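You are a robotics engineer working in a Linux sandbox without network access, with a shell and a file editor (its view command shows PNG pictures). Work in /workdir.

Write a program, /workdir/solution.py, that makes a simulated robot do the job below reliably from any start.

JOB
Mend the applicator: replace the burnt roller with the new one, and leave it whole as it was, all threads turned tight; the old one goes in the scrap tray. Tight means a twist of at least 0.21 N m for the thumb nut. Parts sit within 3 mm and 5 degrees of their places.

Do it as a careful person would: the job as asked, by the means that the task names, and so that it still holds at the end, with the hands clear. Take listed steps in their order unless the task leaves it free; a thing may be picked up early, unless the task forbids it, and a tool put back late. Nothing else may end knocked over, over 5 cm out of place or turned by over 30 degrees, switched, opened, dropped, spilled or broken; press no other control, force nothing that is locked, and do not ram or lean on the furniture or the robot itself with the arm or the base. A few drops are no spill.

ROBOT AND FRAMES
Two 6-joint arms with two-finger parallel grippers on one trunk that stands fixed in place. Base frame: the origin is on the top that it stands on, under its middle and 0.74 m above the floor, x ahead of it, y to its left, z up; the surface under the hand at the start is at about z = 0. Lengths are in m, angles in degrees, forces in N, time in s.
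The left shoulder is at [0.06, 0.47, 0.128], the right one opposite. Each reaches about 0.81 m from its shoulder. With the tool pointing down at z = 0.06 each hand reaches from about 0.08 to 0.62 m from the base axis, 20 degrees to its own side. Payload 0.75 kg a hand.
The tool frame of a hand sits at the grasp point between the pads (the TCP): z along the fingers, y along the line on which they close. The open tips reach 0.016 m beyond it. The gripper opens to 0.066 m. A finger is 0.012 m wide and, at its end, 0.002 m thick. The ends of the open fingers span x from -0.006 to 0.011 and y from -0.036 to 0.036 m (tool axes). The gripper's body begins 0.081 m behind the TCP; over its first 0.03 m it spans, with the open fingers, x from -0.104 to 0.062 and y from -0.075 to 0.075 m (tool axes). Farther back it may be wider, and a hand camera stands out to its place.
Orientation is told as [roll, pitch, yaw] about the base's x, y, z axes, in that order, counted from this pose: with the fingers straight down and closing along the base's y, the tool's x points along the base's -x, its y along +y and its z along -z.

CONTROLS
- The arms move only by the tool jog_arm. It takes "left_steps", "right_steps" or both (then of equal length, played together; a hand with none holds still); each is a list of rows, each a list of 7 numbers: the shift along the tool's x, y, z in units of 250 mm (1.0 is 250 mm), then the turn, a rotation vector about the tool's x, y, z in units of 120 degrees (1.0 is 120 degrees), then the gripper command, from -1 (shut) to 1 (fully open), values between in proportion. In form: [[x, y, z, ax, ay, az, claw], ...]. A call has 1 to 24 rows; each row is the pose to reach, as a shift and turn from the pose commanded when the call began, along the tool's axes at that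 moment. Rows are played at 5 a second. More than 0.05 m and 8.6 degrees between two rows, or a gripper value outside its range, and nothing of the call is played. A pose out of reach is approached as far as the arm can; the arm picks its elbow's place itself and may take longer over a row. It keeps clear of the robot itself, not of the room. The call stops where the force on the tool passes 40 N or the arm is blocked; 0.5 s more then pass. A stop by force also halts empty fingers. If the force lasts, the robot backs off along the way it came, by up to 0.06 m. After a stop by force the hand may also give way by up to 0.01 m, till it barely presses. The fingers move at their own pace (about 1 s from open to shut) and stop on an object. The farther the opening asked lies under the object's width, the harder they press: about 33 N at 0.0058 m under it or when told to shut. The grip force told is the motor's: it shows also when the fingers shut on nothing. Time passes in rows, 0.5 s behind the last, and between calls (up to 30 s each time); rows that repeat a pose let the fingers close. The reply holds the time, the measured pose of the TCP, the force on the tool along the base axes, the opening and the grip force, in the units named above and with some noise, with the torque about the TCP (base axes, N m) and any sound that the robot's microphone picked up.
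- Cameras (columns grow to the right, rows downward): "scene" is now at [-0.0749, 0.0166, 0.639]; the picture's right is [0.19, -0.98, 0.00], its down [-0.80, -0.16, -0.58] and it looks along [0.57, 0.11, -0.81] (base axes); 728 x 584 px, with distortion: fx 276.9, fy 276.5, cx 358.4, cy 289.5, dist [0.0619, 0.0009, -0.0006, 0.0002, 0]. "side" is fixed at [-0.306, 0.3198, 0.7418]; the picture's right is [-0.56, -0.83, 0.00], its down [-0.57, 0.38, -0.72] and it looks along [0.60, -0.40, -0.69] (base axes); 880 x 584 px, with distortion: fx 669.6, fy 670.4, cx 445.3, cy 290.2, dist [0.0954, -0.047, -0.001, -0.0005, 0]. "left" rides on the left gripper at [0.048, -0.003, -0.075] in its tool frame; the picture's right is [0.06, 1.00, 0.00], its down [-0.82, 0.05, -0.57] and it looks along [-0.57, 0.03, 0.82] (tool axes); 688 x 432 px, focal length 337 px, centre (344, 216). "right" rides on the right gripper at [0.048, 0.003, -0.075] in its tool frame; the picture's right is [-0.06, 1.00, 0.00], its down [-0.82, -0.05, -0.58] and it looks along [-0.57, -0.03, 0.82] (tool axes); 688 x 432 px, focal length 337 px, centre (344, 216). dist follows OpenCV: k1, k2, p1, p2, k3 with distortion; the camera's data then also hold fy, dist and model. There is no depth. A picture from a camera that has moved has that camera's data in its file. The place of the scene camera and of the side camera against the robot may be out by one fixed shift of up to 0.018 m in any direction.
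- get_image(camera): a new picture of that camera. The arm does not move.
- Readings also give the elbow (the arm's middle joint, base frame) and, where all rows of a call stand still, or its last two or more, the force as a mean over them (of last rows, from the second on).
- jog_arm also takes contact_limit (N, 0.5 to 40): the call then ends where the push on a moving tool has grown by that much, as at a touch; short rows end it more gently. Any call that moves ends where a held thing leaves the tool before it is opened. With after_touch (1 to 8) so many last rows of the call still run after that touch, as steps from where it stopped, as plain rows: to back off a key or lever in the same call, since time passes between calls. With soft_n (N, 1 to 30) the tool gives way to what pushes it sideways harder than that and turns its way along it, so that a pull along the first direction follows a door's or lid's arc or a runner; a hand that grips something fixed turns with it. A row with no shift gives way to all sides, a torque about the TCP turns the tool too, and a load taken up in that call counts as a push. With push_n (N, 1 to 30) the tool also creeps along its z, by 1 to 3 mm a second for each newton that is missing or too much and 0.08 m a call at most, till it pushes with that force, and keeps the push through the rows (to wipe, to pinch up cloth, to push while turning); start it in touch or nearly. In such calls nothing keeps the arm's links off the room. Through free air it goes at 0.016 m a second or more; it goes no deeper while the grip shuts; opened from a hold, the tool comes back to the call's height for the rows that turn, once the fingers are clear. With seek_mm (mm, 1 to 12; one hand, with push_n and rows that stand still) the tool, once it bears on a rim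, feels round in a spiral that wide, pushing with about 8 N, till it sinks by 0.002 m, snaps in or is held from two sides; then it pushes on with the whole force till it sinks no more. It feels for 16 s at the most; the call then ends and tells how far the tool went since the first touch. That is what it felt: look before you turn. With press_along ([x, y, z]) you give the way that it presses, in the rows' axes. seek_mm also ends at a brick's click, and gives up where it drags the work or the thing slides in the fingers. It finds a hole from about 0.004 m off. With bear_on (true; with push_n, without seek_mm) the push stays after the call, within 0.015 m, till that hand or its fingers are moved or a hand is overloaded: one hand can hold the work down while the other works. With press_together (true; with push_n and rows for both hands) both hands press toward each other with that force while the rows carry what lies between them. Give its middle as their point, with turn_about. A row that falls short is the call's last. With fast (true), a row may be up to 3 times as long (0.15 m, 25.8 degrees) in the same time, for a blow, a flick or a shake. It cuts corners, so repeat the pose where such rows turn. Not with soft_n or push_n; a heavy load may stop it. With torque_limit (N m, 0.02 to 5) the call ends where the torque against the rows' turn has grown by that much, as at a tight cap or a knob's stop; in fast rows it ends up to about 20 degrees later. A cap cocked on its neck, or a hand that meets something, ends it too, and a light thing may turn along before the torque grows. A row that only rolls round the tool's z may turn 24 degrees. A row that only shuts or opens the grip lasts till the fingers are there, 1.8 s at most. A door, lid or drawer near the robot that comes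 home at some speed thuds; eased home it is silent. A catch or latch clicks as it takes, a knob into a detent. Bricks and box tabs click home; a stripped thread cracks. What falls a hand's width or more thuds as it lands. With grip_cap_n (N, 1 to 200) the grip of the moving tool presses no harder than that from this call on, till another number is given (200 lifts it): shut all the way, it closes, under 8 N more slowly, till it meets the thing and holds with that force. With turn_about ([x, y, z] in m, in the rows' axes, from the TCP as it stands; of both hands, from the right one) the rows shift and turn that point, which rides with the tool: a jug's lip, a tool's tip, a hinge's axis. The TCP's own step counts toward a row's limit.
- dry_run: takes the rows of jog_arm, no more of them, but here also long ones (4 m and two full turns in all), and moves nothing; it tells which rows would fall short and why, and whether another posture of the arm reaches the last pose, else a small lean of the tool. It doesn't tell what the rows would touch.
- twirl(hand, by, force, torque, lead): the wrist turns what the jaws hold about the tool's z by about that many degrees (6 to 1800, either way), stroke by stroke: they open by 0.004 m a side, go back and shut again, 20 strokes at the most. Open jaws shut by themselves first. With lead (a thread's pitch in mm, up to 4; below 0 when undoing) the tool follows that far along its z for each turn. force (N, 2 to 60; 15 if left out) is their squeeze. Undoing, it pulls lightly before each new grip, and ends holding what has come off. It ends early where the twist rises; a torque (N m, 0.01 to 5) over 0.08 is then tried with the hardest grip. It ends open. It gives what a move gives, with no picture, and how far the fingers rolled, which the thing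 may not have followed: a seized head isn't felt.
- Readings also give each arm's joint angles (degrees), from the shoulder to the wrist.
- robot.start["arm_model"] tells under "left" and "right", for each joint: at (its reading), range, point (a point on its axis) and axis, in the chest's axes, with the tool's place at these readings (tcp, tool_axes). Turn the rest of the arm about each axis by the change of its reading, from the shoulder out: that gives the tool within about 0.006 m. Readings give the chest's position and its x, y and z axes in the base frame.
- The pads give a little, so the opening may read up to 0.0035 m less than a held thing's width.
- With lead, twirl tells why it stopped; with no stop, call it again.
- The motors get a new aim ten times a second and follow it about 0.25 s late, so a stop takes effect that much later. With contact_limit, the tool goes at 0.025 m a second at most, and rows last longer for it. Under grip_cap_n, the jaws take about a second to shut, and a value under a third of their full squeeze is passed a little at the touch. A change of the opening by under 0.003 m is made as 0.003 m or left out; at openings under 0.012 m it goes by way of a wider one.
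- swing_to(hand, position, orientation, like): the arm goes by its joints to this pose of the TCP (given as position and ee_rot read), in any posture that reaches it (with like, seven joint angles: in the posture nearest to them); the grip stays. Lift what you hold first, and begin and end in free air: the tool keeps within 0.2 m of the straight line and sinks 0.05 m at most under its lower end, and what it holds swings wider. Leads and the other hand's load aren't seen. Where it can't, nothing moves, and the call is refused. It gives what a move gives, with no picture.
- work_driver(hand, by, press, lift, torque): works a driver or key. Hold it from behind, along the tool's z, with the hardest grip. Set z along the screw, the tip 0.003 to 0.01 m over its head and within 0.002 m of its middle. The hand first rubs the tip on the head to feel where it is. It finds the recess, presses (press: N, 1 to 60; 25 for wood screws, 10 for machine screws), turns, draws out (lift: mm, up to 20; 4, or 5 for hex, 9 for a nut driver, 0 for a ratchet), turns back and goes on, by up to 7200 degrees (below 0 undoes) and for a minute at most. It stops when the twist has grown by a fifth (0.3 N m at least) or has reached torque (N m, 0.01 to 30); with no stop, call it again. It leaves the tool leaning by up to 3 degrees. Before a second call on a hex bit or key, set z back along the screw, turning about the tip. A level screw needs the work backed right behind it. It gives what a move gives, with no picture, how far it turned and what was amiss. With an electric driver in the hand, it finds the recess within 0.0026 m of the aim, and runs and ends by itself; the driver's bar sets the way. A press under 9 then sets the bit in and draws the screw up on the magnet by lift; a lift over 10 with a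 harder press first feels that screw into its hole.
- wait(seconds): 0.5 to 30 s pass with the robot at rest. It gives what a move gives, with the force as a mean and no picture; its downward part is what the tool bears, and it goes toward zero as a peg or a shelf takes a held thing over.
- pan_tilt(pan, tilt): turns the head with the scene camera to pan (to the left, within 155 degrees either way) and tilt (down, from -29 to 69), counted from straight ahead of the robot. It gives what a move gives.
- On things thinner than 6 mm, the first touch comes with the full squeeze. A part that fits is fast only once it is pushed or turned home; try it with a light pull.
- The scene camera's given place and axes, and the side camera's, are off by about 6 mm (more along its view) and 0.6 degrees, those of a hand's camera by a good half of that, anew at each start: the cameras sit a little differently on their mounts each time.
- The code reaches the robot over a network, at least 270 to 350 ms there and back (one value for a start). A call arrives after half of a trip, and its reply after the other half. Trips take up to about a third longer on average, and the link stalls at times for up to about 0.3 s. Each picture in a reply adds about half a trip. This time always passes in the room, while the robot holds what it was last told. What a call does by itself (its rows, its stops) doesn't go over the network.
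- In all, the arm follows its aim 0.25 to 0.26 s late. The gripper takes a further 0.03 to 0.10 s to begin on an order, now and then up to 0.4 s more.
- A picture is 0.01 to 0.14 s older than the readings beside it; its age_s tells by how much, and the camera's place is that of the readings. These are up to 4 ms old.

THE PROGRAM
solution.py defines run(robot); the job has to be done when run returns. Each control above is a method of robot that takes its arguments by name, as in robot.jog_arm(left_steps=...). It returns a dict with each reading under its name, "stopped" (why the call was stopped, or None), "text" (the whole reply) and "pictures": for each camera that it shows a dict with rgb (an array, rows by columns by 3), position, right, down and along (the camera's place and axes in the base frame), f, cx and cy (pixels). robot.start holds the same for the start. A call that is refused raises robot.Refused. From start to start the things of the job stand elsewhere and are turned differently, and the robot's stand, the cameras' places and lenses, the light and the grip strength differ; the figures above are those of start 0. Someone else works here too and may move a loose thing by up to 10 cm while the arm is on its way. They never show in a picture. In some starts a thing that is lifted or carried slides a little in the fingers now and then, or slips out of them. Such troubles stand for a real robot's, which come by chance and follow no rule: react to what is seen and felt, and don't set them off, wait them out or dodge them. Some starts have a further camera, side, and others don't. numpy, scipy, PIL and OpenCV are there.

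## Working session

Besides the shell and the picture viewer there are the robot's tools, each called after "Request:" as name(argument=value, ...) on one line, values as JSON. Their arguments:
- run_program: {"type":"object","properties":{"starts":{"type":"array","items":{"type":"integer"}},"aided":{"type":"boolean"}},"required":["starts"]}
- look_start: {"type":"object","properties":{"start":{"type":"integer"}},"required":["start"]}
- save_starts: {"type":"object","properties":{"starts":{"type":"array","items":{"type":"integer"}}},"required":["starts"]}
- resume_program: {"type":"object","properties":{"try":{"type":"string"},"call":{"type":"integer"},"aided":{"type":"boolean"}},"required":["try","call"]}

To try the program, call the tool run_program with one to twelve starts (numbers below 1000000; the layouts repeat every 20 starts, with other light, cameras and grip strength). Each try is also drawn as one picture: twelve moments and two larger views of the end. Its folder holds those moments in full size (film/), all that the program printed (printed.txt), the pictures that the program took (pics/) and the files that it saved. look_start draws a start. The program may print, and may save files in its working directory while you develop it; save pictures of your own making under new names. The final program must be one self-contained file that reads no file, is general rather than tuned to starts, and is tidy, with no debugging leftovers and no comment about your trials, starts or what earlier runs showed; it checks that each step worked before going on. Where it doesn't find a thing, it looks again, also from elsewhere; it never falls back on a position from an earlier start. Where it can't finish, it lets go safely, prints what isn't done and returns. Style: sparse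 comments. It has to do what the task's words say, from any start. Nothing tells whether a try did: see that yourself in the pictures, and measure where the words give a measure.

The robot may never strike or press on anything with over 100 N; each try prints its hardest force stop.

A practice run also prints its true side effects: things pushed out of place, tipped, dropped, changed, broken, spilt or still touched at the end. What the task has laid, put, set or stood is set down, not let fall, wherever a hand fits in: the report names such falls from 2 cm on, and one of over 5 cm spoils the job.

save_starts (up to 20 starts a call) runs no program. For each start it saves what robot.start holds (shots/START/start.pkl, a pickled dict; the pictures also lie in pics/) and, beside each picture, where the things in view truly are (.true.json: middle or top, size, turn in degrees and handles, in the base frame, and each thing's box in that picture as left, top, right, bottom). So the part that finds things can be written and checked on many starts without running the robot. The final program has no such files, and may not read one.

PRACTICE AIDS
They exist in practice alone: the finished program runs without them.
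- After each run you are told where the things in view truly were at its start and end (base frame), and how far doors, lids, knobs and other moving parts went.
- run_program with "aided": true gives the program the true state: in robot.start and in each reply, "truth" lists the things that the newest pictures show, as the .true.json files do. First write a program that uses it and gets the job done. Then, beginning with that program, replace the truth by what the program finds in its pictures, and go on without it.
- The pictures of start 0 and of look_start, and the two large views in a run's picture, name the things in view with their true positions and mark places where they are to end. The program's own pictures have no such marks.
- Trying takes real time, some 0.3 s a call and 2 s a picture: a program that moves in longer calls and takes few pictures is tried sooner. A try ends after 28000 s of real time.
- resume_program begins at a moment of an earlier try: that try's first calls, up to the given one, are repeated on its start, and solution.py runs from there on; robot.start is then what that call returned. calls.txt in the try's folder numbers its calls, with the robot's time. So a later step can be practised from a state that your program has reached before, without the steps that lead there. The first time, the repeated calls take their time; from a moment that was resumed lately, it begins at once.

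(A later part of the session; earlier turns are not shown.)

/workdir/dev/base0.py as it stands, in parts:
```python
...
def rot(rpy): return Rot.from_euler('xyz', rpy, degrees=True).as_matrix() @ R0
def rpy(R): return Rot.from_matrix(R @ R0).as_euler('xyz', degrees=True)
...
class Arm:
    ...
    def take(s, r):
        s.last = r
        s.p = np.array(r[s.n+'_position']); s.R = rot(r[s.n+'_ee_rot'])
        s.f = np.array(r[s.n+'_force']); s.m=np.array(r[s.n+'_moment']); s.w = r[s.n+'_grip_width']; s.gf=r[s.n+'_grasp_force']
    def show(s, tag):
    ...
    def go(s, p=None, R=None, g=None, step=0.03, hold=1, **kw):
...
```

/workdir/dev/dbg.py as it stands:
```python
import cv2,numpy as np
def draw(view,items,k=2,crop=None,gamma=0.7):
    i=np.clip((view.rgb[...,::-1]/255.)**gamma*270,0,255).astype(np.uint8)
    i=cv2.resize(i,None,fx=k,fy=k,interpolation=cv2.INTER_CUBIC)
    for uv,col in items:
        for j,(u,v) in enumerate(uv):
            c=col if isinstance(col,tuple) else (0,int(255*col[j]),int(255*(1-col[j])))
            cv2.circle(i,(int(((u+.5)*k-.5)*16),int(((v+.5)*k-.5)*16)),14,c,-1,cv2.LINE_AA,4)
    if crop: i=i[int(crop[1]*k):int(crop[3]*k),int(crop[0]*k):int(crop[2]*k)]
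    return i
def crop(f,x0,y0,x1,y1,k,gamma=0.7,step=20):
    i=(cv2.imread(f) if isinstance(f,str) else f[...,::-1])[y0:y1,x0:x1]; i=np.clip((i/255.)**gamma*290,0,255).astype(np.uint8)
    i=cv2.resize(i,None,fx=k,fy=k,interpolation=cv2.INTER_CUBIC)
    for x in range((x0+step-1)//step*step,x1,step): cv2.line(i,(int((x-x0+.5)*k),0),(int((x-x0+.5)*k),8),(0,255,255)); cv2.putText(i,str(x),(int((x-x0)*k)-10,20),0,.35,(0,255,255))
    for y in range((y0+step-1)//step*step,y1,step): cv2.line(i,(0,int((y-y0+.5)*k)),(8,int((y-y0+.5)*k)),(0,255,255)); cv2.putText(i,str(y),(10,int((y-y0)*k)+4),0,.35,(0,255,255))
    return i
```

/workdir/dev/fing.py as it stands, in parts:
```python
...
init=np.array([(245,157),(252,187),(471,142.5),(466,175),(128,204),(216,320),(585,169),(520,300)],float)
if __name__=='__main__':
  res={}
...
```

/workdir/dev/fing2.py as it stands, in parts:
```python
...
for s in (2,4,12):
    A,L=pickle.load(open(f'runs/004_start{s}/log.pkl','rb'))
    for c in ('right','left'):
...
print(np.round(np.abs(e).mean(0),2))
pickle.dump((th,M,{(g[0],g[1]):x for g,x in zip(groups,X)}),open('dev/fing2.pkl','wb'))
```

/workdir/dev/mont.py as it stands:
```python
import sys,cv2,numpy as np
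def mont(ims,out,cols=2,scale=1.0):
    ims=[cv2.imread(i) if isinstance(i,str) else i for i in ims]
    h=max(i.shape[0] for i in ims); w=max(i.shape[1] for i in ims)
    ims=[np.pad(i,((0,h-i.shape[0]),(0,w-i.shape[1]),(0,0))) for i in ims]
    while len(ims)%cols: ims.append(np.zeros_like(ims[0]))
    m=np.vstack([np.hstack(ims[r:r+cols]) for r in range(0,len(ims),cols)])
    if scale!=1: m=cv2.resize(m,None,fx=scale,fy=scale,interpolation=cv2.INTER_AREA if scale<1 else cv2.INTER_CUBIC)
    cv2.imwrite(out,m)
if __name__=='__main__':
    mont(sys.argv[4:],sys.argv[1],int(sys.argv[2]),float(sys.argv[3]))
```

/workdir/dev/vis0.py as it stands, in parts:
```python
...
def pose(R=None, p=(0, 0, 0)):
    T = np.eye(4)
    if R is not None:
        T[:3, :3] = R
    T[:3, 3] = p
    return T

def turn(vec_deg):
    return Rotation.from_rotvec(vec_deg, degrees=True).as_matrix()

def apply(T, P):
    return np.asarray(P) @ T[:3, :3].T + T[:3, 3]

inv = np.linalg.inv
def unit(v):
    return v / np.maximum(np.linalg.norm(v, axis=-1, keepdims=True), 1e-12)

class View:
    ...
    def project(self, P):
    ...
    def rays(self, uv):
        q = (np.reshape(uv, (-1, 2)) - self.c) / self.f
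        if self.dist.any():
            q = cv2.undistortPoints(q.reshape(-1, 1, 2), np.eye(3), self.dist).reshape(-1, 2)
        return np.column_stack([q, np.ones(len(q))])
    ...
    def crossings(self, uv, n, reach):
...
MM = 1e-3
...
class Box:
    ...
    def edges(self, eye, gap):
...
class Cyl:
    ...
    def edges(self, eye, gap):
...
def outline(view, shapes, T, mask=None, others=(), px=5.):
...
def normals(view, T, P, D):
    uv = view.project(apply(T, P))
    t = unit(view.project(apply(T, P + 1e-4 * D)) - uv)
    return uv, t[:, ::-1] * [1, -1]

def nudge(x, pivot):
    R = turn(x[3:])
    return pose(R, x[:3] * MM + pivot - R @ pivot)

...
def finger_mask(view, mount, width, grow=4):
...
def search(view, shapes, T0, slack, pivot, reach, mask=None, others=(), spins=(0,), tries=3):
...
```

View /workdir/dev/m.png

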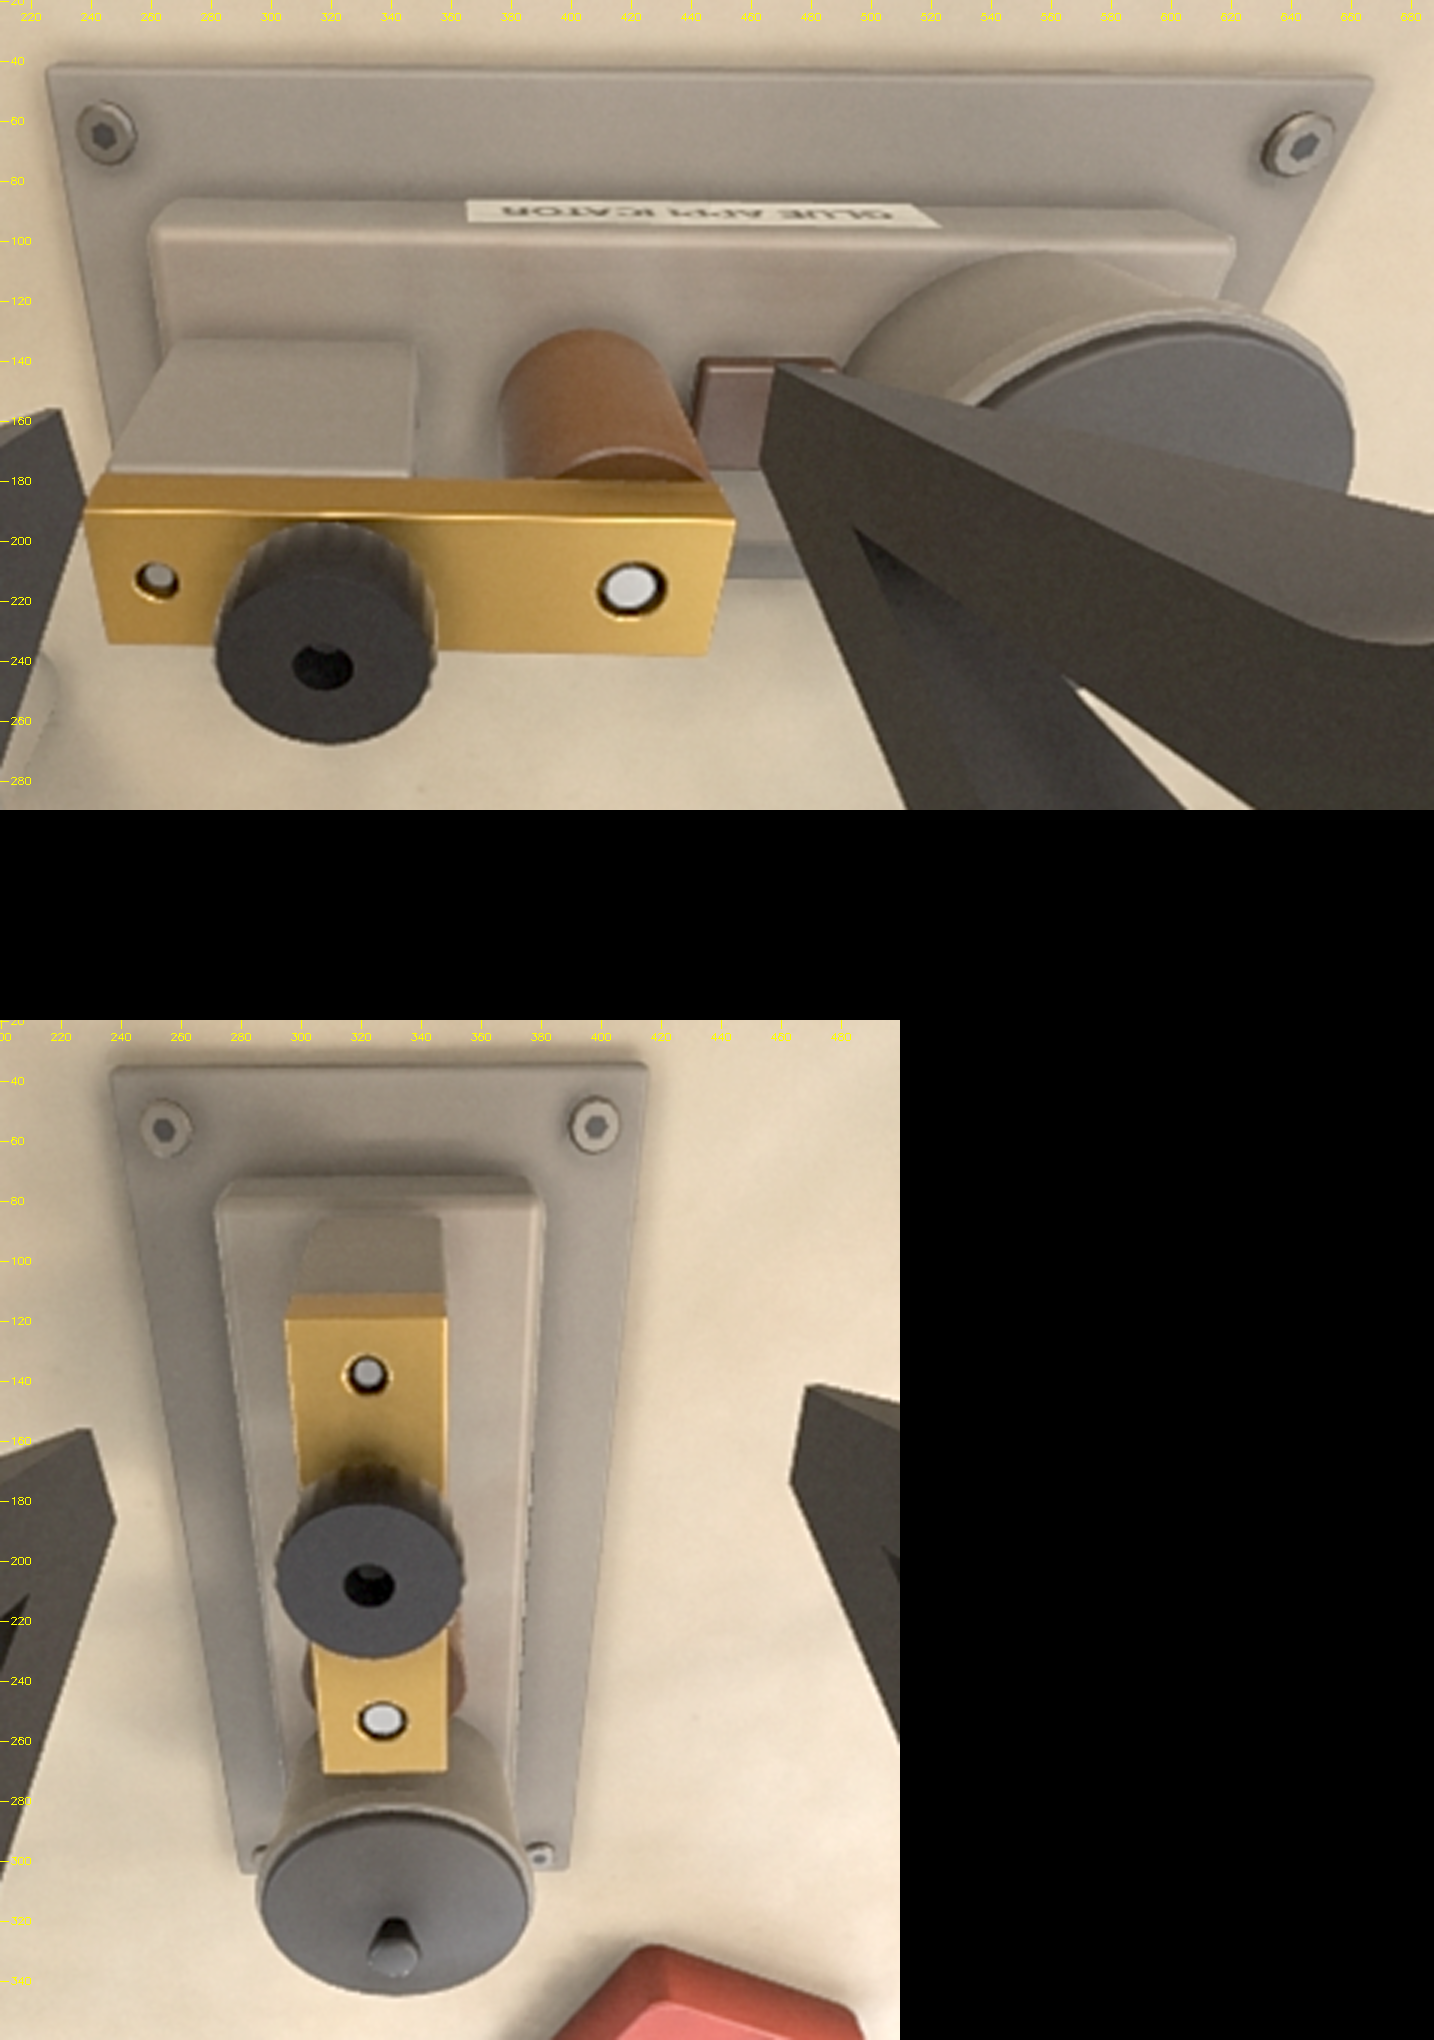

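```bash
cd /workdir; python3 - <<'EOF'
import sys,pickle
sys.path.insert(0,'dev')
from vis0 import *
from scipy.optimize import least_squares
np.set_printoptions(suppress=True,linewidth=200)
A,L=pickle.load(open('runs/004_start4/log.pkl','rb'))
v6,v8=View(L[6][1]['pictures']['right']),View(L[8][1]['pictures']['right'])
p6=lambda q:np.array(q,float)/3+[210-.33,20-.33]
p8=lambda q:(np.array(q,float)-[0,1020])/3+[200-.33,20-.33]
A=pose(None,A)
def res(z):
    sx,y0,y1,sz=z[12:16]
    T6=inv(v6.T)@A@nudge(z[:6],np.zeros(3));T8=inv(v8.T)@A@nudge(z[6:12],np.zeros(3))
    a=v6.project(apply(T6,MM*np.array([(-13,-84,99),(-13,14,99),(13,14,99),(13,-84,99),(-13,-84,87),(-13,14,87),(-sx,y0,sz),(-sx,y1,sz),(0,-46,119)])))-p6([(85,511),(735,520),(708,655),(107,643),(103,474),(710,481),(103,135),(1304,146),(323,667)])
    b=v8.project(apply(T8,MM*np.array([(13,-84,99),(-13,-84,99),(-13,14,99),(13,14,99),(sx,y0,sz),(-sx,y0,sz),(-sx,y1,sz),(0,-46,119)])))-p8([(286,1319),(447,1317),(447,1771),(324,1773),(164,1130),(596,1127),(540,1859),(369,1586)])
    res.T=T6,T8
    return np.r_[a.ravel(),b.ravel()]
r=least_squares(res,np.r_[np.zeros(12),50,-100,120,8]); print(np.round(r.x,1),np.round(r.fun,1))
res(r.x); T6,T8=res.T
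def back(v,T,uv,axis,val):
    Ti=inv(T); d=v.rays(np.array(uv,float))@Ti[:3,:3].T; e=Ti[:3,3]
    return np.round((e+d*((val*1e-3-e[axis])/d[:,axis])[:,None])*1e3,1).tolist()
print('plate',back(v8,T8,p8([(111,1070),(648,1066),(570,1868),(241,1872)]),2,5),back(v6,T6,p6([(48,68),(1373,80),(760,579)]),2,5))
print('body foot',back(v6,T6,p6([(178,200),(1180,210)]),2,6),back(v8,T8,p8([(236,1180),(526,1176)]),2,6))
print('body top',back(v6,T6,p6([(150,235),(1235,245),(760,543)]),2,31),back(v8,T8,p8([(215,1205),(545,1200)]),2,31))
print('label',back(v6,T6,p6([(466,200),(913,205),(941,226),(469,221)]),0,-32))
print('pillar foot',back(v6,T6,p6([(178,341),(415,343)]),2,32),back(v8,T8,p8([(318,1218),(441,1216)]),2,32),'top',back(v6,T6,p6([(108,468),(412,472)]),2,87))
print('pad',back(v6,T6,p6([(702,369),(835,371),(740,470)]),2,38),back(v6,T6,p6([(702,357)]),2,32))
print('knob',back(v8,T8,p8([(394,1955),(393,1918),(395,1811),(396,1996),(261,1890),(530,1885),(395,1803)]),0,0))
for z in (80,85,90,95): print('lid',z,back(v8,T8,p8([(395,1811),(396,1996),(261,1893),(530,1888)]),2,z),back(v6,T6,p6([(1220,333),(1355,445)]),2,z))
print('pot foot',back(v6,T6,p6([(1040,250),(850,355)]),2,32))
print('holes',back(v6,T6,p6([(134,582),(180,584),(597,590),(667,592)]),2,99),back(v6,T6,p6([(293,667),(354,668),(215,650),(438,650)]),2,119))
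EOF
```

```text
[ -0.8   6.8   0.3   0.2  -0.6   1.7  -2.5   3.3   0.6  -0.2  -1.    1.6  48.4 -98.4 140.2  11.2] [-1.1 -0.2 -0.5  0.2 -1.6  0.3  1.   0.7 -0.  -0.6  1.8  0.   0.1  0.2 -0.1 -0.3  0.4 -0.3 -0.5  0.   0.1  0.2 -0.3 -0.2  0.2 -0.3 -0.   0.1  0.1 -0.2 -0.1  0.4  0.5  0.1]
plate [[59.7, -109.8, 5.0], [-59.8, -109.7, 5.0], [-60.8, 151.5, 5.0], [60.1, 151.5, 5.0]] [[-59.8, -109.3, 5.0], [-59.2, 152.4, 5.0], [61.9, 57.8, 5.0]]
body foot [[-34.7, -86.0, 6.0], [-34.5, 125.4, 6.0]] [[34.4, -86.8, 6.0], [-33.6, -87.1, 6.0]]
body top [[-34.4, -86.3, 31.0], [-34.6, 120.8, 31.0], [34.0, 45.3, 31.0]] [[35.1, -86.7, 31.0], [-35.5, -87.1, 31.0]]
label [[-32.0, -24.0, -6.6], [-32.0, 75.1, -5.8], [-32.0, 74.6, 10.6], [-32.0, -23.8, 10.2]]
pillar foot [[-13.4, -83.3, 32.0], [-13.6, -34.6, 32.0]] [[13.2, -84.1, 32.0], [-13.2, -84.2, 32.0]] top [[-13.8, -83.1, 87.0], [-13.8, -34.2, 87.0]]
pad [[-11.2, 22.7, 38.0], [-11.2, 49.0, 38.0], [11.3, 34.6, 38.0]] [[-11.3, 24.0, 32.0]]
knob [[0.0, 79.0, 96.6], [0.0, 67.9, 94.1], [0.0, 62.8, 62.7], [0.0, 97.4, 95.5], [0.0, -92.2, 221.3], [0.0, -209.7, 321.8], [0.0, 61.5, 60.9]]
lid 80 [[-0.8, 45.2, 80.0], [0.9, 119.6, 80.0], [35.2, 74.7, 80.0], [-35.5, 74.0, 80.0]] [[-35.7, 86.8, 80.0], [-17.4, 116.5, 80.0]]
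lid 85 [[-1.1, 40.1, 85.0], [0.6, 112.4, 85.0], [34.0, 68.8, 85.0], [-34.8, 68.1, 85.0]] [[-37.5, 82.8, 85.0], [-19.9, 111.5, 85.0]]
lid 90 [[-1.3, 35.0, 90.0], [0.3, 105.3, 90.0], [32.7, 62.9, 90.0], [-34.1, 62.3, 90.0]] [[-39.4, 78.9, 90.0], [-22.4, 106.6, 90.0]]
lid 95 [[-1.5, 30.0, 95.0], [0.0, 98.1, 95.0], [31.5, 57.0, 95.0], [-33.3, 56.4, 95.0]] [[-41.3, 74.9, 95.0], [-24.9, 101.6, 95.0]]
pot foot [[-33.6, 84.1, 32.0], [-12.1, 53.8, 32.0]]
holes [[0.1, -78.0, 99.0], [0.3, -70.7, 99.0], [0.1, -4.8, 99.0], [0.3, 6.1, 99.0]] [[0.3, -50.5, 119.0], [0.3, -41.8, 119.0], [-2.5, -61.3, 119.0], [-3.3, -30.0, 119.0]]
```

```bash
cd /workdir; cat > dev/ba.py <<'EOF'
import sys,pickle
sys.path.insert(0,'dev')
from vis0 import *
from base0 import rot
np.set_printoptions(suppress=True,linewidth=200)
def allpts(shapes,eye,gap):
    return np.concatenate([p for s in shapes for p,t in s.edges(eye,gap)])
def ba(views,model,par,free,widths=(3,2,1.5,1,1,.8,.8),prior=3.):
    """views: list of dict(v,T,mask,state)"""
    par=dict(par); par0=dict(par)
    for width in widths:
        nf=len(free); H=np.eye(nf)/prior**2; b=-np.array([par[k]-par0[k] for k in free])/prior**2; keep=[]
        for w in views:
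            v,T=w['v'],w['T']; sh=model(par,w['state']); eye=inv(T)[:3,3]
            P,D,I=outline(v,sh,T,w['mask'],w.get('others',()))
            gap=5*max(np.linalg.norm(eye-[0,0,0.05*(len(sh)>6)]),0.06)/v.f[0]
            Pa=allpts(sh,eye,gap); lut={tuple(p):i for i,p in enumerate(Pa)}; idx=np.array([lut[tuple(p)] for p in P])
            uv,n=normals(v,T,P,D); at,g,_=v.crossings(uv,n,np.ceil(2.5*width+1))
            st=g**2/(g**2+1)*np.sqrt(g/(g.max(1,keepdims=True)+1e-6)); ww=st*np.exp(-.5*(at/width)**2); tot=ww.sum(1); aim=(ww*at).sum(1)/(tot+1e-9); k=tot/(tot+.3)
            J=np.stack([((v.project(apply(T@nudge(.01*e,np.zeros(3)),P))-uv)*n).sum(1)/.01 for e in np.eye(6)],1)
            K=np.zeros((len(P),nf))
            for j,key in enumerate(free):
                q=dict(par); q[key]+=1e-4; Pb=allpts(model(q,w['state']),eye,gap)
                if len(Pb)==len(Pa): K[:,j]=((v.project(apply(T,Pb[idx]))-uv)*n).sum(1)/1e-4
            A=J.T@(J*k[:,None])+np.eye(6)*1e-2; B=J.T@(K*k[:,None]); a=J.T@(k*aim)
            H+=K.T@(K*k[:,None])-B.T@np.linalg.solve(A,B); b+=K.T@(k*aim)-B.T@np.linalg.solve(A,a)
            keep.append((A,B,a)); w.update(P=P,I=I,hit=(st*(np.abs(at)<1.2)).max(1),aim=aim,k=k)
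        d=np.linalg.solve(H,b)
        for j,key in enumerate(free): par[key]+=d[j]
        for w,(A,B,a) in zip(views,keep): w['T']=w['T']@nudge(np.linalg.solve(A,a-B@d),np.zeros(3))
        print(width,np.mean([w['hit'].mean() for w in views]).round(3),end='; ')
    sd=np.sqrt(np.diag(np.linalg.inv(H)))
    print(); print({k:(round(float(par[k]),2),round(float(s),2)) for k,s in zip(free,sd)})
    return par
PAR=dict(px=60,py0=-110,py1=150,pz=6,sx=48.5,sy0=-98.5,sy1=138.5,sr=6,sz=10,bx=35,by0=-88,by1=122,bz=32,lx=14,ly0=-84,ly1=-34,
 dx=11.5,dy0=22,dy1=50,dz=38,cy=85,cr=34,rr=37.5,rz0=72,rz1=76,lr=35,lz=79,kr=6,kz=92,h1=5.5,h2=3.7,h2y=-74,nr=15.6,nz=105,nh=4.3,br=10,ror=18,
 lab0=-24,lab1=64,labz0=12,labz1=26,hex=2.7,gx=13,gy0=-84,gy1=14,gz=99,nt=119,ny=-46)
def model(p,state):
    class o: pass
    o.__dict__ if 0 else None
    g=type('g',(),p)
    s=[Box((-g.px,g.px),(g.py0,g.py1),(0,g.pz)),Box((-g.bx,g.bx),(g.by0,g.by1),(g.pz,g.bz)),Box((-g.lx,g.lx),(g.ly0,g.ly1),(g.bz,87)),
       Box((-g.dx,g.dx),(g.dy0,g.dy1),(g.bz,g.dz)),Cyl(0,g.cy,g.cr,(g.bz,g.rz0)),Cyl(0,g.cy,g.rr,(g.rz0,g.rz1)),Cyl(0,g.cy,g.lr,(g.rz1,g.lz)),Cyl(0,g.cy,g.kr,(g.lz,g.kz))]
    s+=[Cyl(a*g.sx,y,g.sr,(g.pz,g.sz)) for a in(-1,1) for y in (g.sy0,g.sy1)]
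    s+=[Box((-g.bx-.3,-g.bx),(g.lab0,g.lab1),(g.labz0,g.labz1))]
    s+=[Box((-g.gx,g.gx),(g.gy0,g.gy1),(87,g.gz)),Cyl(0,0,g.h1,(g.gz,g.gz)),Cyl(0,g.h2y,g.h2,(g.gz,g.gz)),Cyl(0,g.ny,g.nr,(g.nz,g.nt)),Cyl(0,g.ny,g.nh,(g.nt,g.nt)),Cyl(0,g.ny,g.br,(g.gz,g.nz)),Cyl(0,0,g.ror,(34,86))]
    return s
if __name__=='__main__':
    th,M,XX=pickle.load(open('dev/fing2.pkl','rb'))
    views=[]
    for s in (2,4,12):
        A,L=pickle.load(open(f'runs/004_start{s}/log.pkl','rb')); A=pose(None,A)
        for t,r in L:
            if t!='a': continue
            c=list(r['pictures'])[0]; v=View(r['pictures'][c]); l=r['last']
            mount=M[c]@nudge(XX[c,s],np.zeros(3)); tool=v.T@inv(M[c])
            mask=finger_mask(v,mount,l[c+'_grip_width'])
            T0=inv(tool@mount)@A
            T,q,n=search(v,model(PAR,0),T0,[8,8,8,3,3,3],apply(inv(A),tool[:3,3]),50,mask,spins=(-4,0,4))
            true=A@inv(T)@inv(mount)
            print(s,c,round(q,2),n,np.round((true[:3,3]-tool[:3,3])*1e3,1),np.round(Rotation.from_matrix(true[:3,:3]@tool[:3,:3].T).as_rotvec(degrees=True),1))
            views.append(dict(v=v,T=T,mask=mask,state=0,q=q,s=s,c=c,l=l,mount=mount,tool=tool,A=A))
    for w in views:
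        if hasattr(w['v'],'ridges'): del w['v'].ridges
    pickle.dump(views,open('dev/views.pkl','wb'))
EOF
time python3 dev/ba.py
```

```text
2 right 0.45 759 [-2.3  7.6  0.4] [ 1.7 -1.3 -2.6]
2 right 0.41 993 [-3.4  6.8  1.5] [ 2.3 -0.6 -2. ]
2 right 0.45 918 [-3.4  7.4 -0.3] [ 2.2 -0.9 -2. ]
2 right 0.44 977 [-3.5  7.2  1.1] [ 1.5 -0.7 -2.1]
2 right 0.48 665 [-3.8  7.7 -2.2] [ 2.6 -0.8 -1.9]
2 right 0.47 745 [-3.5  8.8 -2.3] [ 2.6 -0.7 -1.7]
2 right 0.44 470 [-3.2  9.5 -2.3] [ 2.7 -0.6 -0.2]
2 right 0.47 508 [-4.7  7.3 -0.4] [ 1.9 -0.6 -1.9]
2 left 0.52 732 [-1.  -2.8  0.1] [-1.6  0.3 -3.2]
2 left 0.46 1046 [-1.7 -3.3 -0.3] [-1.2  0.8 -2.5]
2 left 0.47 933 [-3.6 -1.4 -1.2] [-2.1 -0.2 -2.9]
2 left 0.53 592 [-3.4 -2.6 -2. ] [-1.9  0.6 -2.6]
2 left 0.54 493 [-3.1 -3.9 -0.6] [-1.   0.7 -2.8]
2 left 0.52 547 [-3.2 -4.4 -0.7] [-1.   0.6 -2.6]
2 left 0.49 329 [-4.  -2.6  3. ] [ 0.   0.9 -2.7]
2 left 0.5 541 [-4.1 -3.3  0.1] [-0.9  0.7 -2.8]
4 right 0.57 743 [ 2.5 -4.5  1.2] [-0.2  0.8 -1. ]
4 right 0.53 1000 [ 3.1 -3.3  2. ] [ 0.   1.2 -1.4]
4 right 0.53 994 [ 2.2 -2.5  1.1] [ 0.1  1.  -1.4]
4 right 0.57 880 [ 1.2 -2.5  2.2] [-0.4  1.3 -1.3]
4 right 0.59 673 [ 1.8 -2.5  0.3] [ 0.1  1.3 -1.1]
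4 right 0.54 710 [ 1.6 -2.   1.1] [-0.1  1.3 -1.1]
4 right 0.54 540 [ 2.7 -2.8 -0.4] [ 0.4  1.2 -1.1]
4 right 0.63 535 [ 1.  -2.9  1.4] [-0.4  1.3 -1. ]
4 left 0.52 694 [-0.5 -5.9 -2.7] [-1.1 -1.2 -3.1]
4 left 0.45 1079 [-0.2 -4.5 -2.3] [-0.9 -1.  -3.5]
4 left 0.5 910 [-2.  -2.3 -2.8] [-1.9 -1.8 -4. ]
4 left 0.56 593 [-1.3 -3.7 -3.8] [-1.3 -1.1 -3.6]
4 left 0.57 480 [-1.6 -6.2 -2.5] [-0.6 -1.1 -3.4]
4 left 0.56 538 [-1.6 -5.7 -2.3] [-0.6 -1.2 -3.6]
4 left 0.48 325 [-1.9 -6.4  2. ] [ 0.5 -0.9 -3.3]
4 left 0.52 561 [-2.4 -5.4 -1.5] [-0.4 -1.2 -3.6]
12 right 0.64 634 [-0.8  1.  -1.1] [1.3 0.3 0.2]
12 right 0.51 1036 [-0.9  2.2 -0.7] [ 1.   0.8 -0.1]
12 right 0.59 851 [-2.1  3.  -1.3] [ 0.8  0.3 -0.1]
12 right 0.62 803 [-2.2  3.  -1.1] [0.8 0.7 0. ]
12 right 0.64 546 [-2.   3.3 -1.4] [0.9 0.8 0.1]
12 right 0.61 619 [-2.   2.7 -1.6] [0.9 0.7 0. ]
12 right 0.61 360 [-1.9  5.7 -4.7] [0.2 0.5 0.4]
12 right 0.59 530 [-2.7  2.7 -0.9] [0.7 0.8 0.3]
12 left 0.45 768 [12.8 19.9 -5.8] [ 5.7 -3.2  7.3]
12 left 0.38 944 [11.3 10.6 -4.1] [ 5.1 -4.8  3.7]
12 left 0.47 833 [14.8 11.9 -5.3] [ 4.2 -3.7  2.7]
12 left 0.46 879 [12.4  9.7 -4.9] [ 5.5 -3.3  3.6]
12 left 0.51 733 [11.4 10.2 -4.6] [ 5.  -3.6  4.2]
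12 left 0.5 745 [11.7 10.7 -4.4] [ 4.9 -3.6  3.6]
12 left 0.45 578 [ 9.3  8.2 -1.9] [ 3.1 -4.1  5.3]
12 left 0.51 519 [10.3 10.6 -5.7] [ 5.  -3.6  4.3]
real	0m27.770s
user	0m24.259s
sys	0m3.448s
```

```bash
cd /workdir; cat > dev/ba1.py <<'EOF'
import sys; sys.path.insert(0,'dev')
from ba import *
from dbg import *
from mont import mont
views=pickle.load(open('dev/views.pkl','rb'))
free=[k for k in PAR if k not in('gy1','gz','nt','hex','ny')]
par=ba(views,model,PAR,free,widths=(4,3,2,2,1.5,1.5,1,1,.8,.8,.7))
pickle.dump((par,[w['T'] for w in views]),open('dev/par.pkl','wb'))
ims=[draw(w['v'],[(w['v'].project(apply(w['T'],w['P'])),w['hit'])],2,(200,0,688,330)) for w in (views[17],views[19],views[26],views[29])]
mont(ims,'dev/m.png',2)
EOF
time python3 dev/ba1.py
```

```text
4 0.492; 3 0.546; 2 0.58; 2 0.604; 1.5 0.613; 1.5 0.619; 1 0.621; 1 0.635; 0.8 0.632; 0.8 0.643; 0.7 0.637; 
{'px': (59.9, 0.05), 'py0': (-110.37, 0.11), 'py1': (149.4, 0.14), 'pz': (7.17, 0.14), 'sx': (46.93, 0.05), 'sy0': (-99.06, 0.11), 'sy1': (138.09, 0.14), 'sr': (3.59, 0.03), 'sz': (9.11, 0.17), 'bx': (35.66, 0.03), 'by0': (-87.85, 0.09), 'by1': (121.25, 0.12), 'bz': (29.52, 0.1), 'lx': (12.85, 0.03), 'ly0': (-84.31, 0.08), 'ly1': (-34.71, 0.06), 'dx': (10.75, 0.03), 'dy0': (22.35, 0.06), 'dy1': (49.39, 0.1), 'dz': (38.0, 0.15), 'cy': (84.21, 0.06), 'cr': (32.88, 0.04), 'rr': (36.1, 0.05), 'rz0': (76.39, 0.12), 'rz1': (76.43, 0.08), 'lr': (36.15, 0.03), 'lz': (77.22, 0.07), 'kr': (5.91, 0.03), 'kz': (91.74, 0.12), 'h1': (4.06, 0.03), 'h2': (3.16, 0.04), 'h2y': (-73.97, 0.07), 'nr': (15.05, 0.02), 'nz': (107.1, 0.1), 'nh': (4.11, 0.03), 'br': (8.57, 0.19), 'ror': (17.44, 0.02), 'lab0': (-25.47, 0.11), 'lab1': (65.09, 0.11), 'labz0': (7.2, 0.23), 'labz1': (24.74, 0.15), 'gx': (12.75, 0.02), 'gy0':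 (-83.89, 0.06)}
real	1m1.324s
user	1m38.492s
sys	0m0.611s
```

View /workdir/dev/m.png

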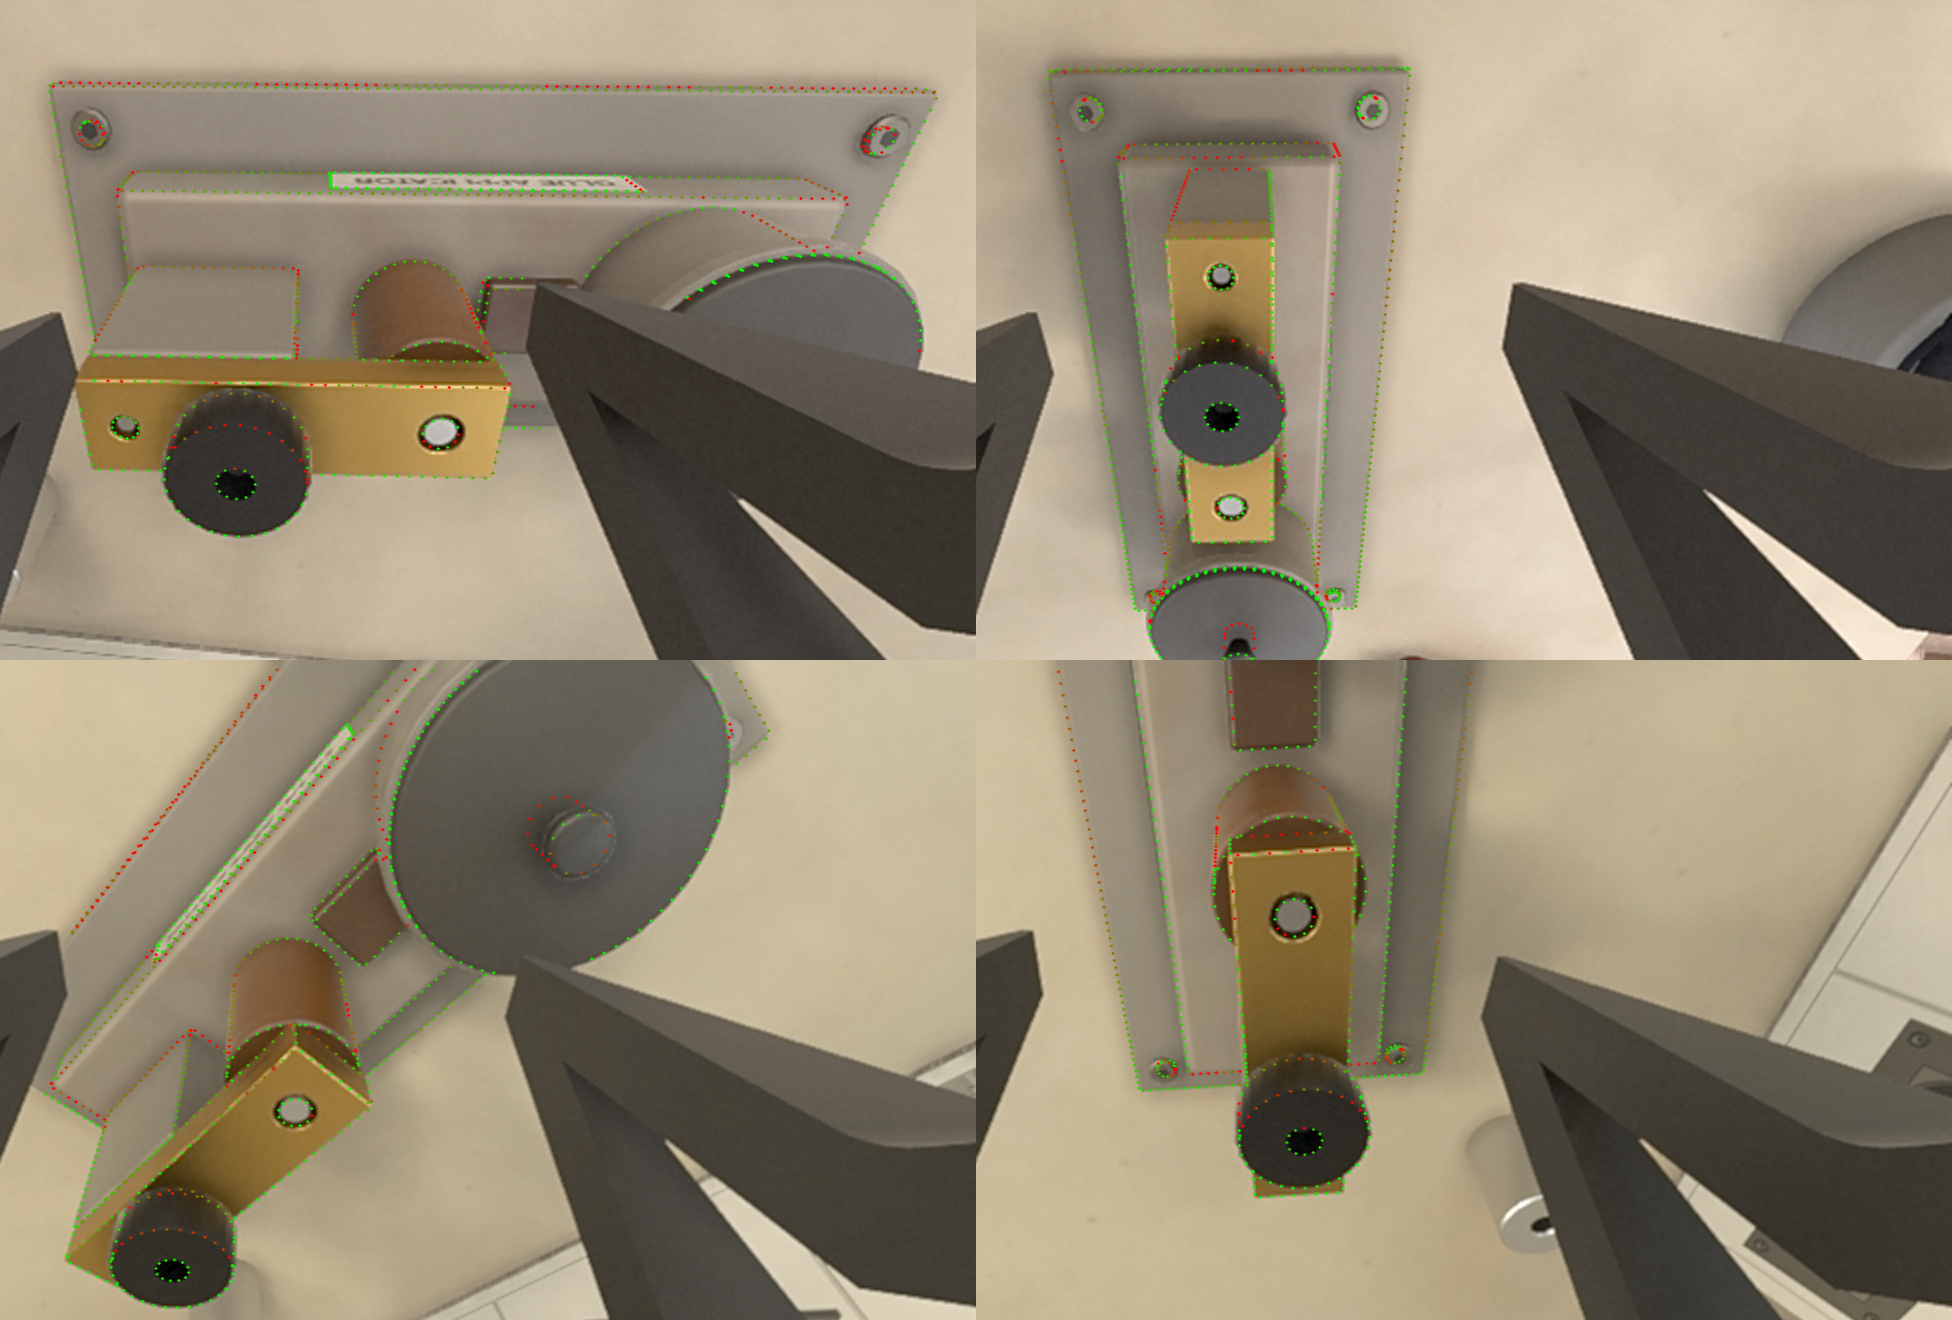

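```bash
cd /workdir; cat > dev/jo.py <<'EOF'
import sys; sys.path.insert(0,'dev')
from ba import *
views=pickle.load(open('dev/views.pkl','rb')); par,Ts=pickle.load(open('dev/par.pkl','rb'))
am=pickle.load(open('shots/0/start.pkl','rb'))['arm_model']
def jac(c,q):
    m=am[c]; T=np.eye(4); cols=[]
    for i in (0,1,3,4,5,6):
        a=unit(np.array(m['axis'][i])); p=np.array(m['point'][i])
        cols.append((T[:3,:3]@a,apply(T,p)))
        R=turn(a*(q[i]-m['at'][i])); T=T@pose(R,p-R@p)
    tcp=apply(T,m['tcp'])
    return np.array([np.r_[np.cross(a,tcp-p)*np.pi/180*1e3,a] for a,p in cols]).T, tcp+[0,0,.128]
for s in (2,4,12):
  for c in ('right','left'):
    Js=[];E=[]
    for w,T in zip(views,Ts):
        if (w['s'],w['c'])!=(s,c): continue
        true=w['A']@inv(T)@inv(w['mount']); tool=w['tool']
        E.append(np.r_[(true[:3,3]-tool[:3,3])*1e3,Rotation.from_matrix(true[:3,:3]@tool[:3,:3].T).as_rotvec(degrees=True)])
        J,tcp=jac(c,w['l'][c+'_joint angles']); R=tool[:3,:3]
        Js.append(np.hstack([J,np.vstack([R,np.zeros((3,3))])]))
    W=np.array([1,1,1,3,3,3.])
    A=np.vstack([J*W[:,None] for J in Js]); b=np.concatenate([e*W for e in E])
    x=np.linalg.solve(A.T@A+np.diag([.1]*6+[.5]*3),A.T@b)
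    print(s,c,np.round(x,1)); 
    r=np.array([e-J@x for e,J in zip(E,Js)]); print(np.round(r.T,1)) if s!=4 else print(np.round(r.std(0),2))
EOF
python3 dev/jo.py
```

```text
2 right [ 0.7 -0.5  0.6 -0.  -2.1  2.5 -0.3  0.6  0.8]
[[ 0.9 -0.7  0.3 -0.7 -0.3  0.1  0.4 -0.7]
 [-1.  -0.1  0.4  0.2  0.2  0.5 -1.8  0.2]
 [-0.1  0.9  0.2  1.2 -0.6 -0.3 -1.5 -0.5]
 [ 0.2 -0.   0.1 -0.3  0.1 -0.1  0.6 -0.1]
 [-0.3 -0.2  0.1 -0.1 -0.  -0.  -0.2  0.2]
 [-0.2 -0.2 -0.1 -0.  -0.   0.   0.8 -0.1]]
2 left [ 0.  -0.5  0.6  1.1 -1.  -2.4 -0.4 -0.7  2. ]
[[ 0.5 -0.1  0.1  0.  -0.4 -0.1 -0.4 -0.6]
 [ 1.6  0.2 -0.4 -0.5  0.7 -0.2  0.7  0.3]
 [-0.5  0.6  0.3  0.5 -0.3 -0.5 -1.2 -0.2]
 [ 0.  -0.1 -0.1 -0.1 -0.2 -0.3 -0.  -0.1]
 [-0.2 -0.2 -0.2  0.1 -0.1 -0.1 -0.   0.1]
 [-0.1 -0.1 -0.1 -0.1  0.   0.   0.   0.2]]
4 right [-0.7  0.  -0.3  1.   0.9  0.5 -0.9 -0.2  0.2]
[0.38 0.28 0.36 0.2  0.13 0.11]
4 left [ 0.6 -0.3  0.7 -0.6 -1.8 -2.8 -0.5 -0.3  1.4]
[0.33 0.41 0.43 0.08 0.1  0.08]
12 right [-0.1 -0.2  0.3  0.9 -0.6 -0.2 -0.6  0.2  1. ]
[[-0.2  0.2  0.2 -0.2 -0.2  0.1 -0.3 -0.1]
 [-1.1 -0.   0.5  0.3  0.3 -0.  -0.7 -0.2]
 [-0.3  0.7  0.3  0.2 -0.5 -0.4 -0.5 -0.1]
 [ 0.1  0.  -0.  -0.   0.1  0.   0.1 -0. ]
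 [-0.3 -0.1 -0.1 -0.  -0.   0.  -0.1  0.3]
 [-0.1 -0.  -0.1  0.   0.   0.   0.3 -0.1]]
12 left [ 0.5  0.9 -0.7 -5.4  3.2  4.6 -2.6  1.3  0.3]
[[ 2.3 -0.9 -0.6  0.5 -0.8 -0.5 -1.6  0.7]
 [ 4.9 -2.2 -0.2  0.4 -0.2 -0.4 -0.5 -0.4]
 [ 2.   0.2 -1.2 -1.6 -0.3 -0.  -0.3  0.3]
 [ 0.   0.1 -0.3 -0.3 -0.   0.1 -0.2  0.3]
 [-0.2 -0.  -0.1  0.1  0.   0.   0.1  0.3]
 [ 1.7 -0.3 -0.3 -0.3 -0.2 -0.1 -0.4 -0.1]]
```

```bash
cd /workdir; cat dev/base0.py > solution.py; cat >> solution.py <<'EOF'
def run(robot):
    L, Rr = Arm(robot,'left'), Arm(robot,'right')
    def show(s,tag):
        r=s.last
        print(f"t={r['time']} cmd={np.round((s.cp-P0)*1e3,1)} p={np.round((s.p-P0)*1e3,1)} rot={np.round(rpy(s.R)-rpy(s.cR),1)} f={s.f} {r['stopped'] or ''}")
    P0=np.array([0.17,-0.12,0.13]); Arm.show=show
    L.go([0.16,0.28,0.28], rot([0,0,-45]))
    Rr.go(P0+[0,0,0.05],rot([0,0,90])); Rr.go(P0)
    for k in range(2): Rr.go(hold=4)
    for d in ([1,0,0],[2,0,0],[3,0,0],[4,0,0],[3,0,0],[2,0,0],[1,0,0],[0,0,0],[0,1,0],[0,2,0],[0,3,0],[0,4,0],[0,2,0],[0,0,0],[0,0,2],[0,0,4],[0,0,2],[0,0,0],[0,0,-10],[0,0,-20],[0,0,0]):
        Rr.go(P0+np.array(d)*1e-3,hold=2)
    Rr.go(hold=8)
    Rr.go(P0*[1,1,0]+[0,0,0.04],g=-1); Rr.go(hold=4)
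    r=Rr.go(P0*[1,1,0]+[0,0,0.0],step=0.004,contact_limit=3); print(r['text'].split('left_pos')[0], r['text'].split('head pan')[1])
    Rr.go(hold=4)
    Rr.go(Rr.cp+[0,0,0.02],hold=4)
    r=Rr.go(hold=10,push_n=5); print(r['text'].split('left_pos')[0], r['text'].split('head pan')[1])
    Rr.go(hold=4)
    Rr.go(Rr.cp+[0,0,0.02],hold=4)
EOF
```

```text
(no output)
```

Request:
run_program(starts=[2], aided=true)

```text
start 2: the program ran to its end; ended at 62 s after 35 calls; force stops 0; side effects: none; picture: runs/005_start2/film.png
truly, at the start (base frame, m): new roller middle [0.325, -0.265, 0.026], turned 16.0 degrees; bearing bridge middle [0.28, -0.025, 0.093], turned -90.0 degrees; thumb nut middle [0.28, -0.036, 0.109], turned -90.0 degrees; burnt roller middle [0.28, 0.01, 0.06], turned -90.0 degrees; scrap tray top [0.159, 0.186, 0.004], turned -124.0 degrees; applicator leaflet middle [0.567, 0.093, 0.133], turned -91.0 degrees; scrap tray middle [0.159, 0.186, 0.015], turned -124.0 degrees
truly, at the end (base frame, m): new roller middle [0.325, -0.265, 0.026], turned 16.0 degrees; bearing bridge middle [0.28, -0.025, 0.093], turned -90.0 degrees; thumb nut middle [0.28, -0.036, 0.109], turned -90.0 degrees; burnt roller middle [0.28, 0.01, 0.06], turned -90.0 degrees; scrap tray top [0.159, 0.186, 0.004], turned -124.0 degrees; scrap tray middle [0.159, 0.186, 0.015], turned -124.0 degrees; applicator leaflet middle [0.567, 0.093, 0.133], turned -91.0 degrees
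cmd=[2. 0. 0.] p=[ 3.5 -0.2  4.5] rot=[-0.5 -0.5  0.1] f=[0.6 0.7 2.7] 
t=21.4 cmd=[1. 0. 0.] p=[3.  0.1 4.3] rot=[-0.5 -0.5  0. ] f=[0.3 0.8 4.2] 
t=22.9 cmd=[0. 0. 0.] p=[1.7 0.4 4.1] rot=[-0.5 -0.5  0. ] f=[1.4 1.3 4.5] 
t=24.4 cmd=[0. 1. 0.] p=[1.  0.8 4.3] rot=[-0.5 -0.5  0. ] f=[-1.1 -3.1  2. ] 
t=25.9 cmd=[0. 2. 0.] p=[1.  0.8 4.1] rot=[-0.5 -0.4  0. ] f=[-1.  -4.4  2.1] 
t=27.4 cmd=[0. 3. 0.] p=[0.6 0.7 3.1] rot=[-0.5 -0.3 -0. ] f=[-1.9 -6.3  0.8] 
t=28.9 cmd=[0. 4. 0.] p=[0.4 0.7 1.3] rot=[-0.4  0.   0. ] f=[ -3.2 -10.3  -2.6] 
t=30.4 cmd=[0. 2. 0.] p=[0.5 0.7 1.3] rot=[-0.4  0.   0. ] f=[-1.5 -2.5  0.2] 
t=31.8 cmd=[0. 0. 0.] p=[0.5 0.7 1.3] rot=[-0.4  0.   0. ] f=[2.1 6.1 3.3] 
t=33.3 cmd=[0. 0. 2.] p=[0.4 0.5 1.3] rot=[-0.4  0.   0. ] f=[-1.2 -2.4 -1.7] 
t=34.7 cmd=[0. 0. 4.] p=[ 0.2 -0.5  1.4] rot=[-0.3  0.4  0. ] f=[-0.6 -2.6 -3.8] 
t=36.2 cmd=[0. 0. 2.] p=[ 0.2 -0.6  1.4] rot=[-0.3  0.4  0. ] f=[0.5 2.2 0.4] 
t=37.7 cmd=[0. 0. 0.] p=[0.7 0.3 1.5] rot=[-0.4  0.1  0. ] f=[1.4 5.  4.2] 
t=39.1 cmd=[  0.   0. -10.] p=[ 1.   1.5 -3.6] rot=[-0.6 -0.7  0. ] f=[1.6 2.1 6.3] 
t=40.6 cmd=[  0.   0. -20.] p=[  0.9   1.2 -13.6] rot=[-0.6 -0.7  0.1] f=[1.3 1.8 6.8] 
t=42.1 cmd=[0. 0. 0.] p=[-0.3 -2.5 -7.4] rot=[-0.1  1.   0. ] f=[-0.9 -3.9 -7.6] 
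t=44.8 cmd=[0. 0. 0.] p=[-0.3 -2.5 -7.4] rot=[-0.1  1.   0. ] f=[-2.2 -4.5 -7.2] 
t=46.5 cmd=[  0.   0. -90.] p=[  1.3   2.3 -83.1] rot=[-0.5 -0.5  0.1] f=[0.3 2.5 5.2] 
t=48.3 cmd=[  0.   0. -90.] p=[  1.3   2.3 -83.2] rot=[-0.5 -0.5  0.1] f=[-0.6  3.7  5.5] 
t=51.1 cmd=[   0.    0. -130.] p=[   2.     3.9 -114.6] rot=[-0.6 -0.5  0.1] f=[0.2 2.  4.5] stopped in row 10 (right hand): the force on the tool changed by as much as was asked; the commanded pose now lies on the row's line, as far along as the tool got
time: 51.1
 , tilt: [-2.3, 63.5]
stopped in row 10 (right hand): the force on the tool changed by as much as was asked; the commanded pose now lies on the row's line, as far along as the tool got
t=53.0 cmd=[   0.    0. -130.] p=[   2.     3.9 -114.6] rot=[-0.6 -0.5  0.1] f=[0.  2.3 4.5] 
t=54.9 cmd=[   0.    0. -110.] p=[-1.000e-01 -7.000e-01 -1.043e+02] rot=[-0.1  0.9  0. ] f=[-0.8 -3.3 -8.5] 
t=58.0 cmd=[   0.    0. -110.] p=[   2.6    7.2 -112.7] rot=[-0.8 -1.4  0. ] f=[0.7 3.  5.3] 
time: 58.0
 , tilt: [-2.3, 63.5]
t=59.9 cmd=[   0.    0. -110.] p=[   2.6    7.2 -112.7] rot=[-0.8 -1.4  0. ] f=[0.9 3.6 6.2] 
t=61.8 cmd=[  0.   0. -90.] p=[  -0.3   -1.3 -109.4] rot=[-0.1  1.   0. ] f=[ 0.2 -1.6 -9.6]
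```

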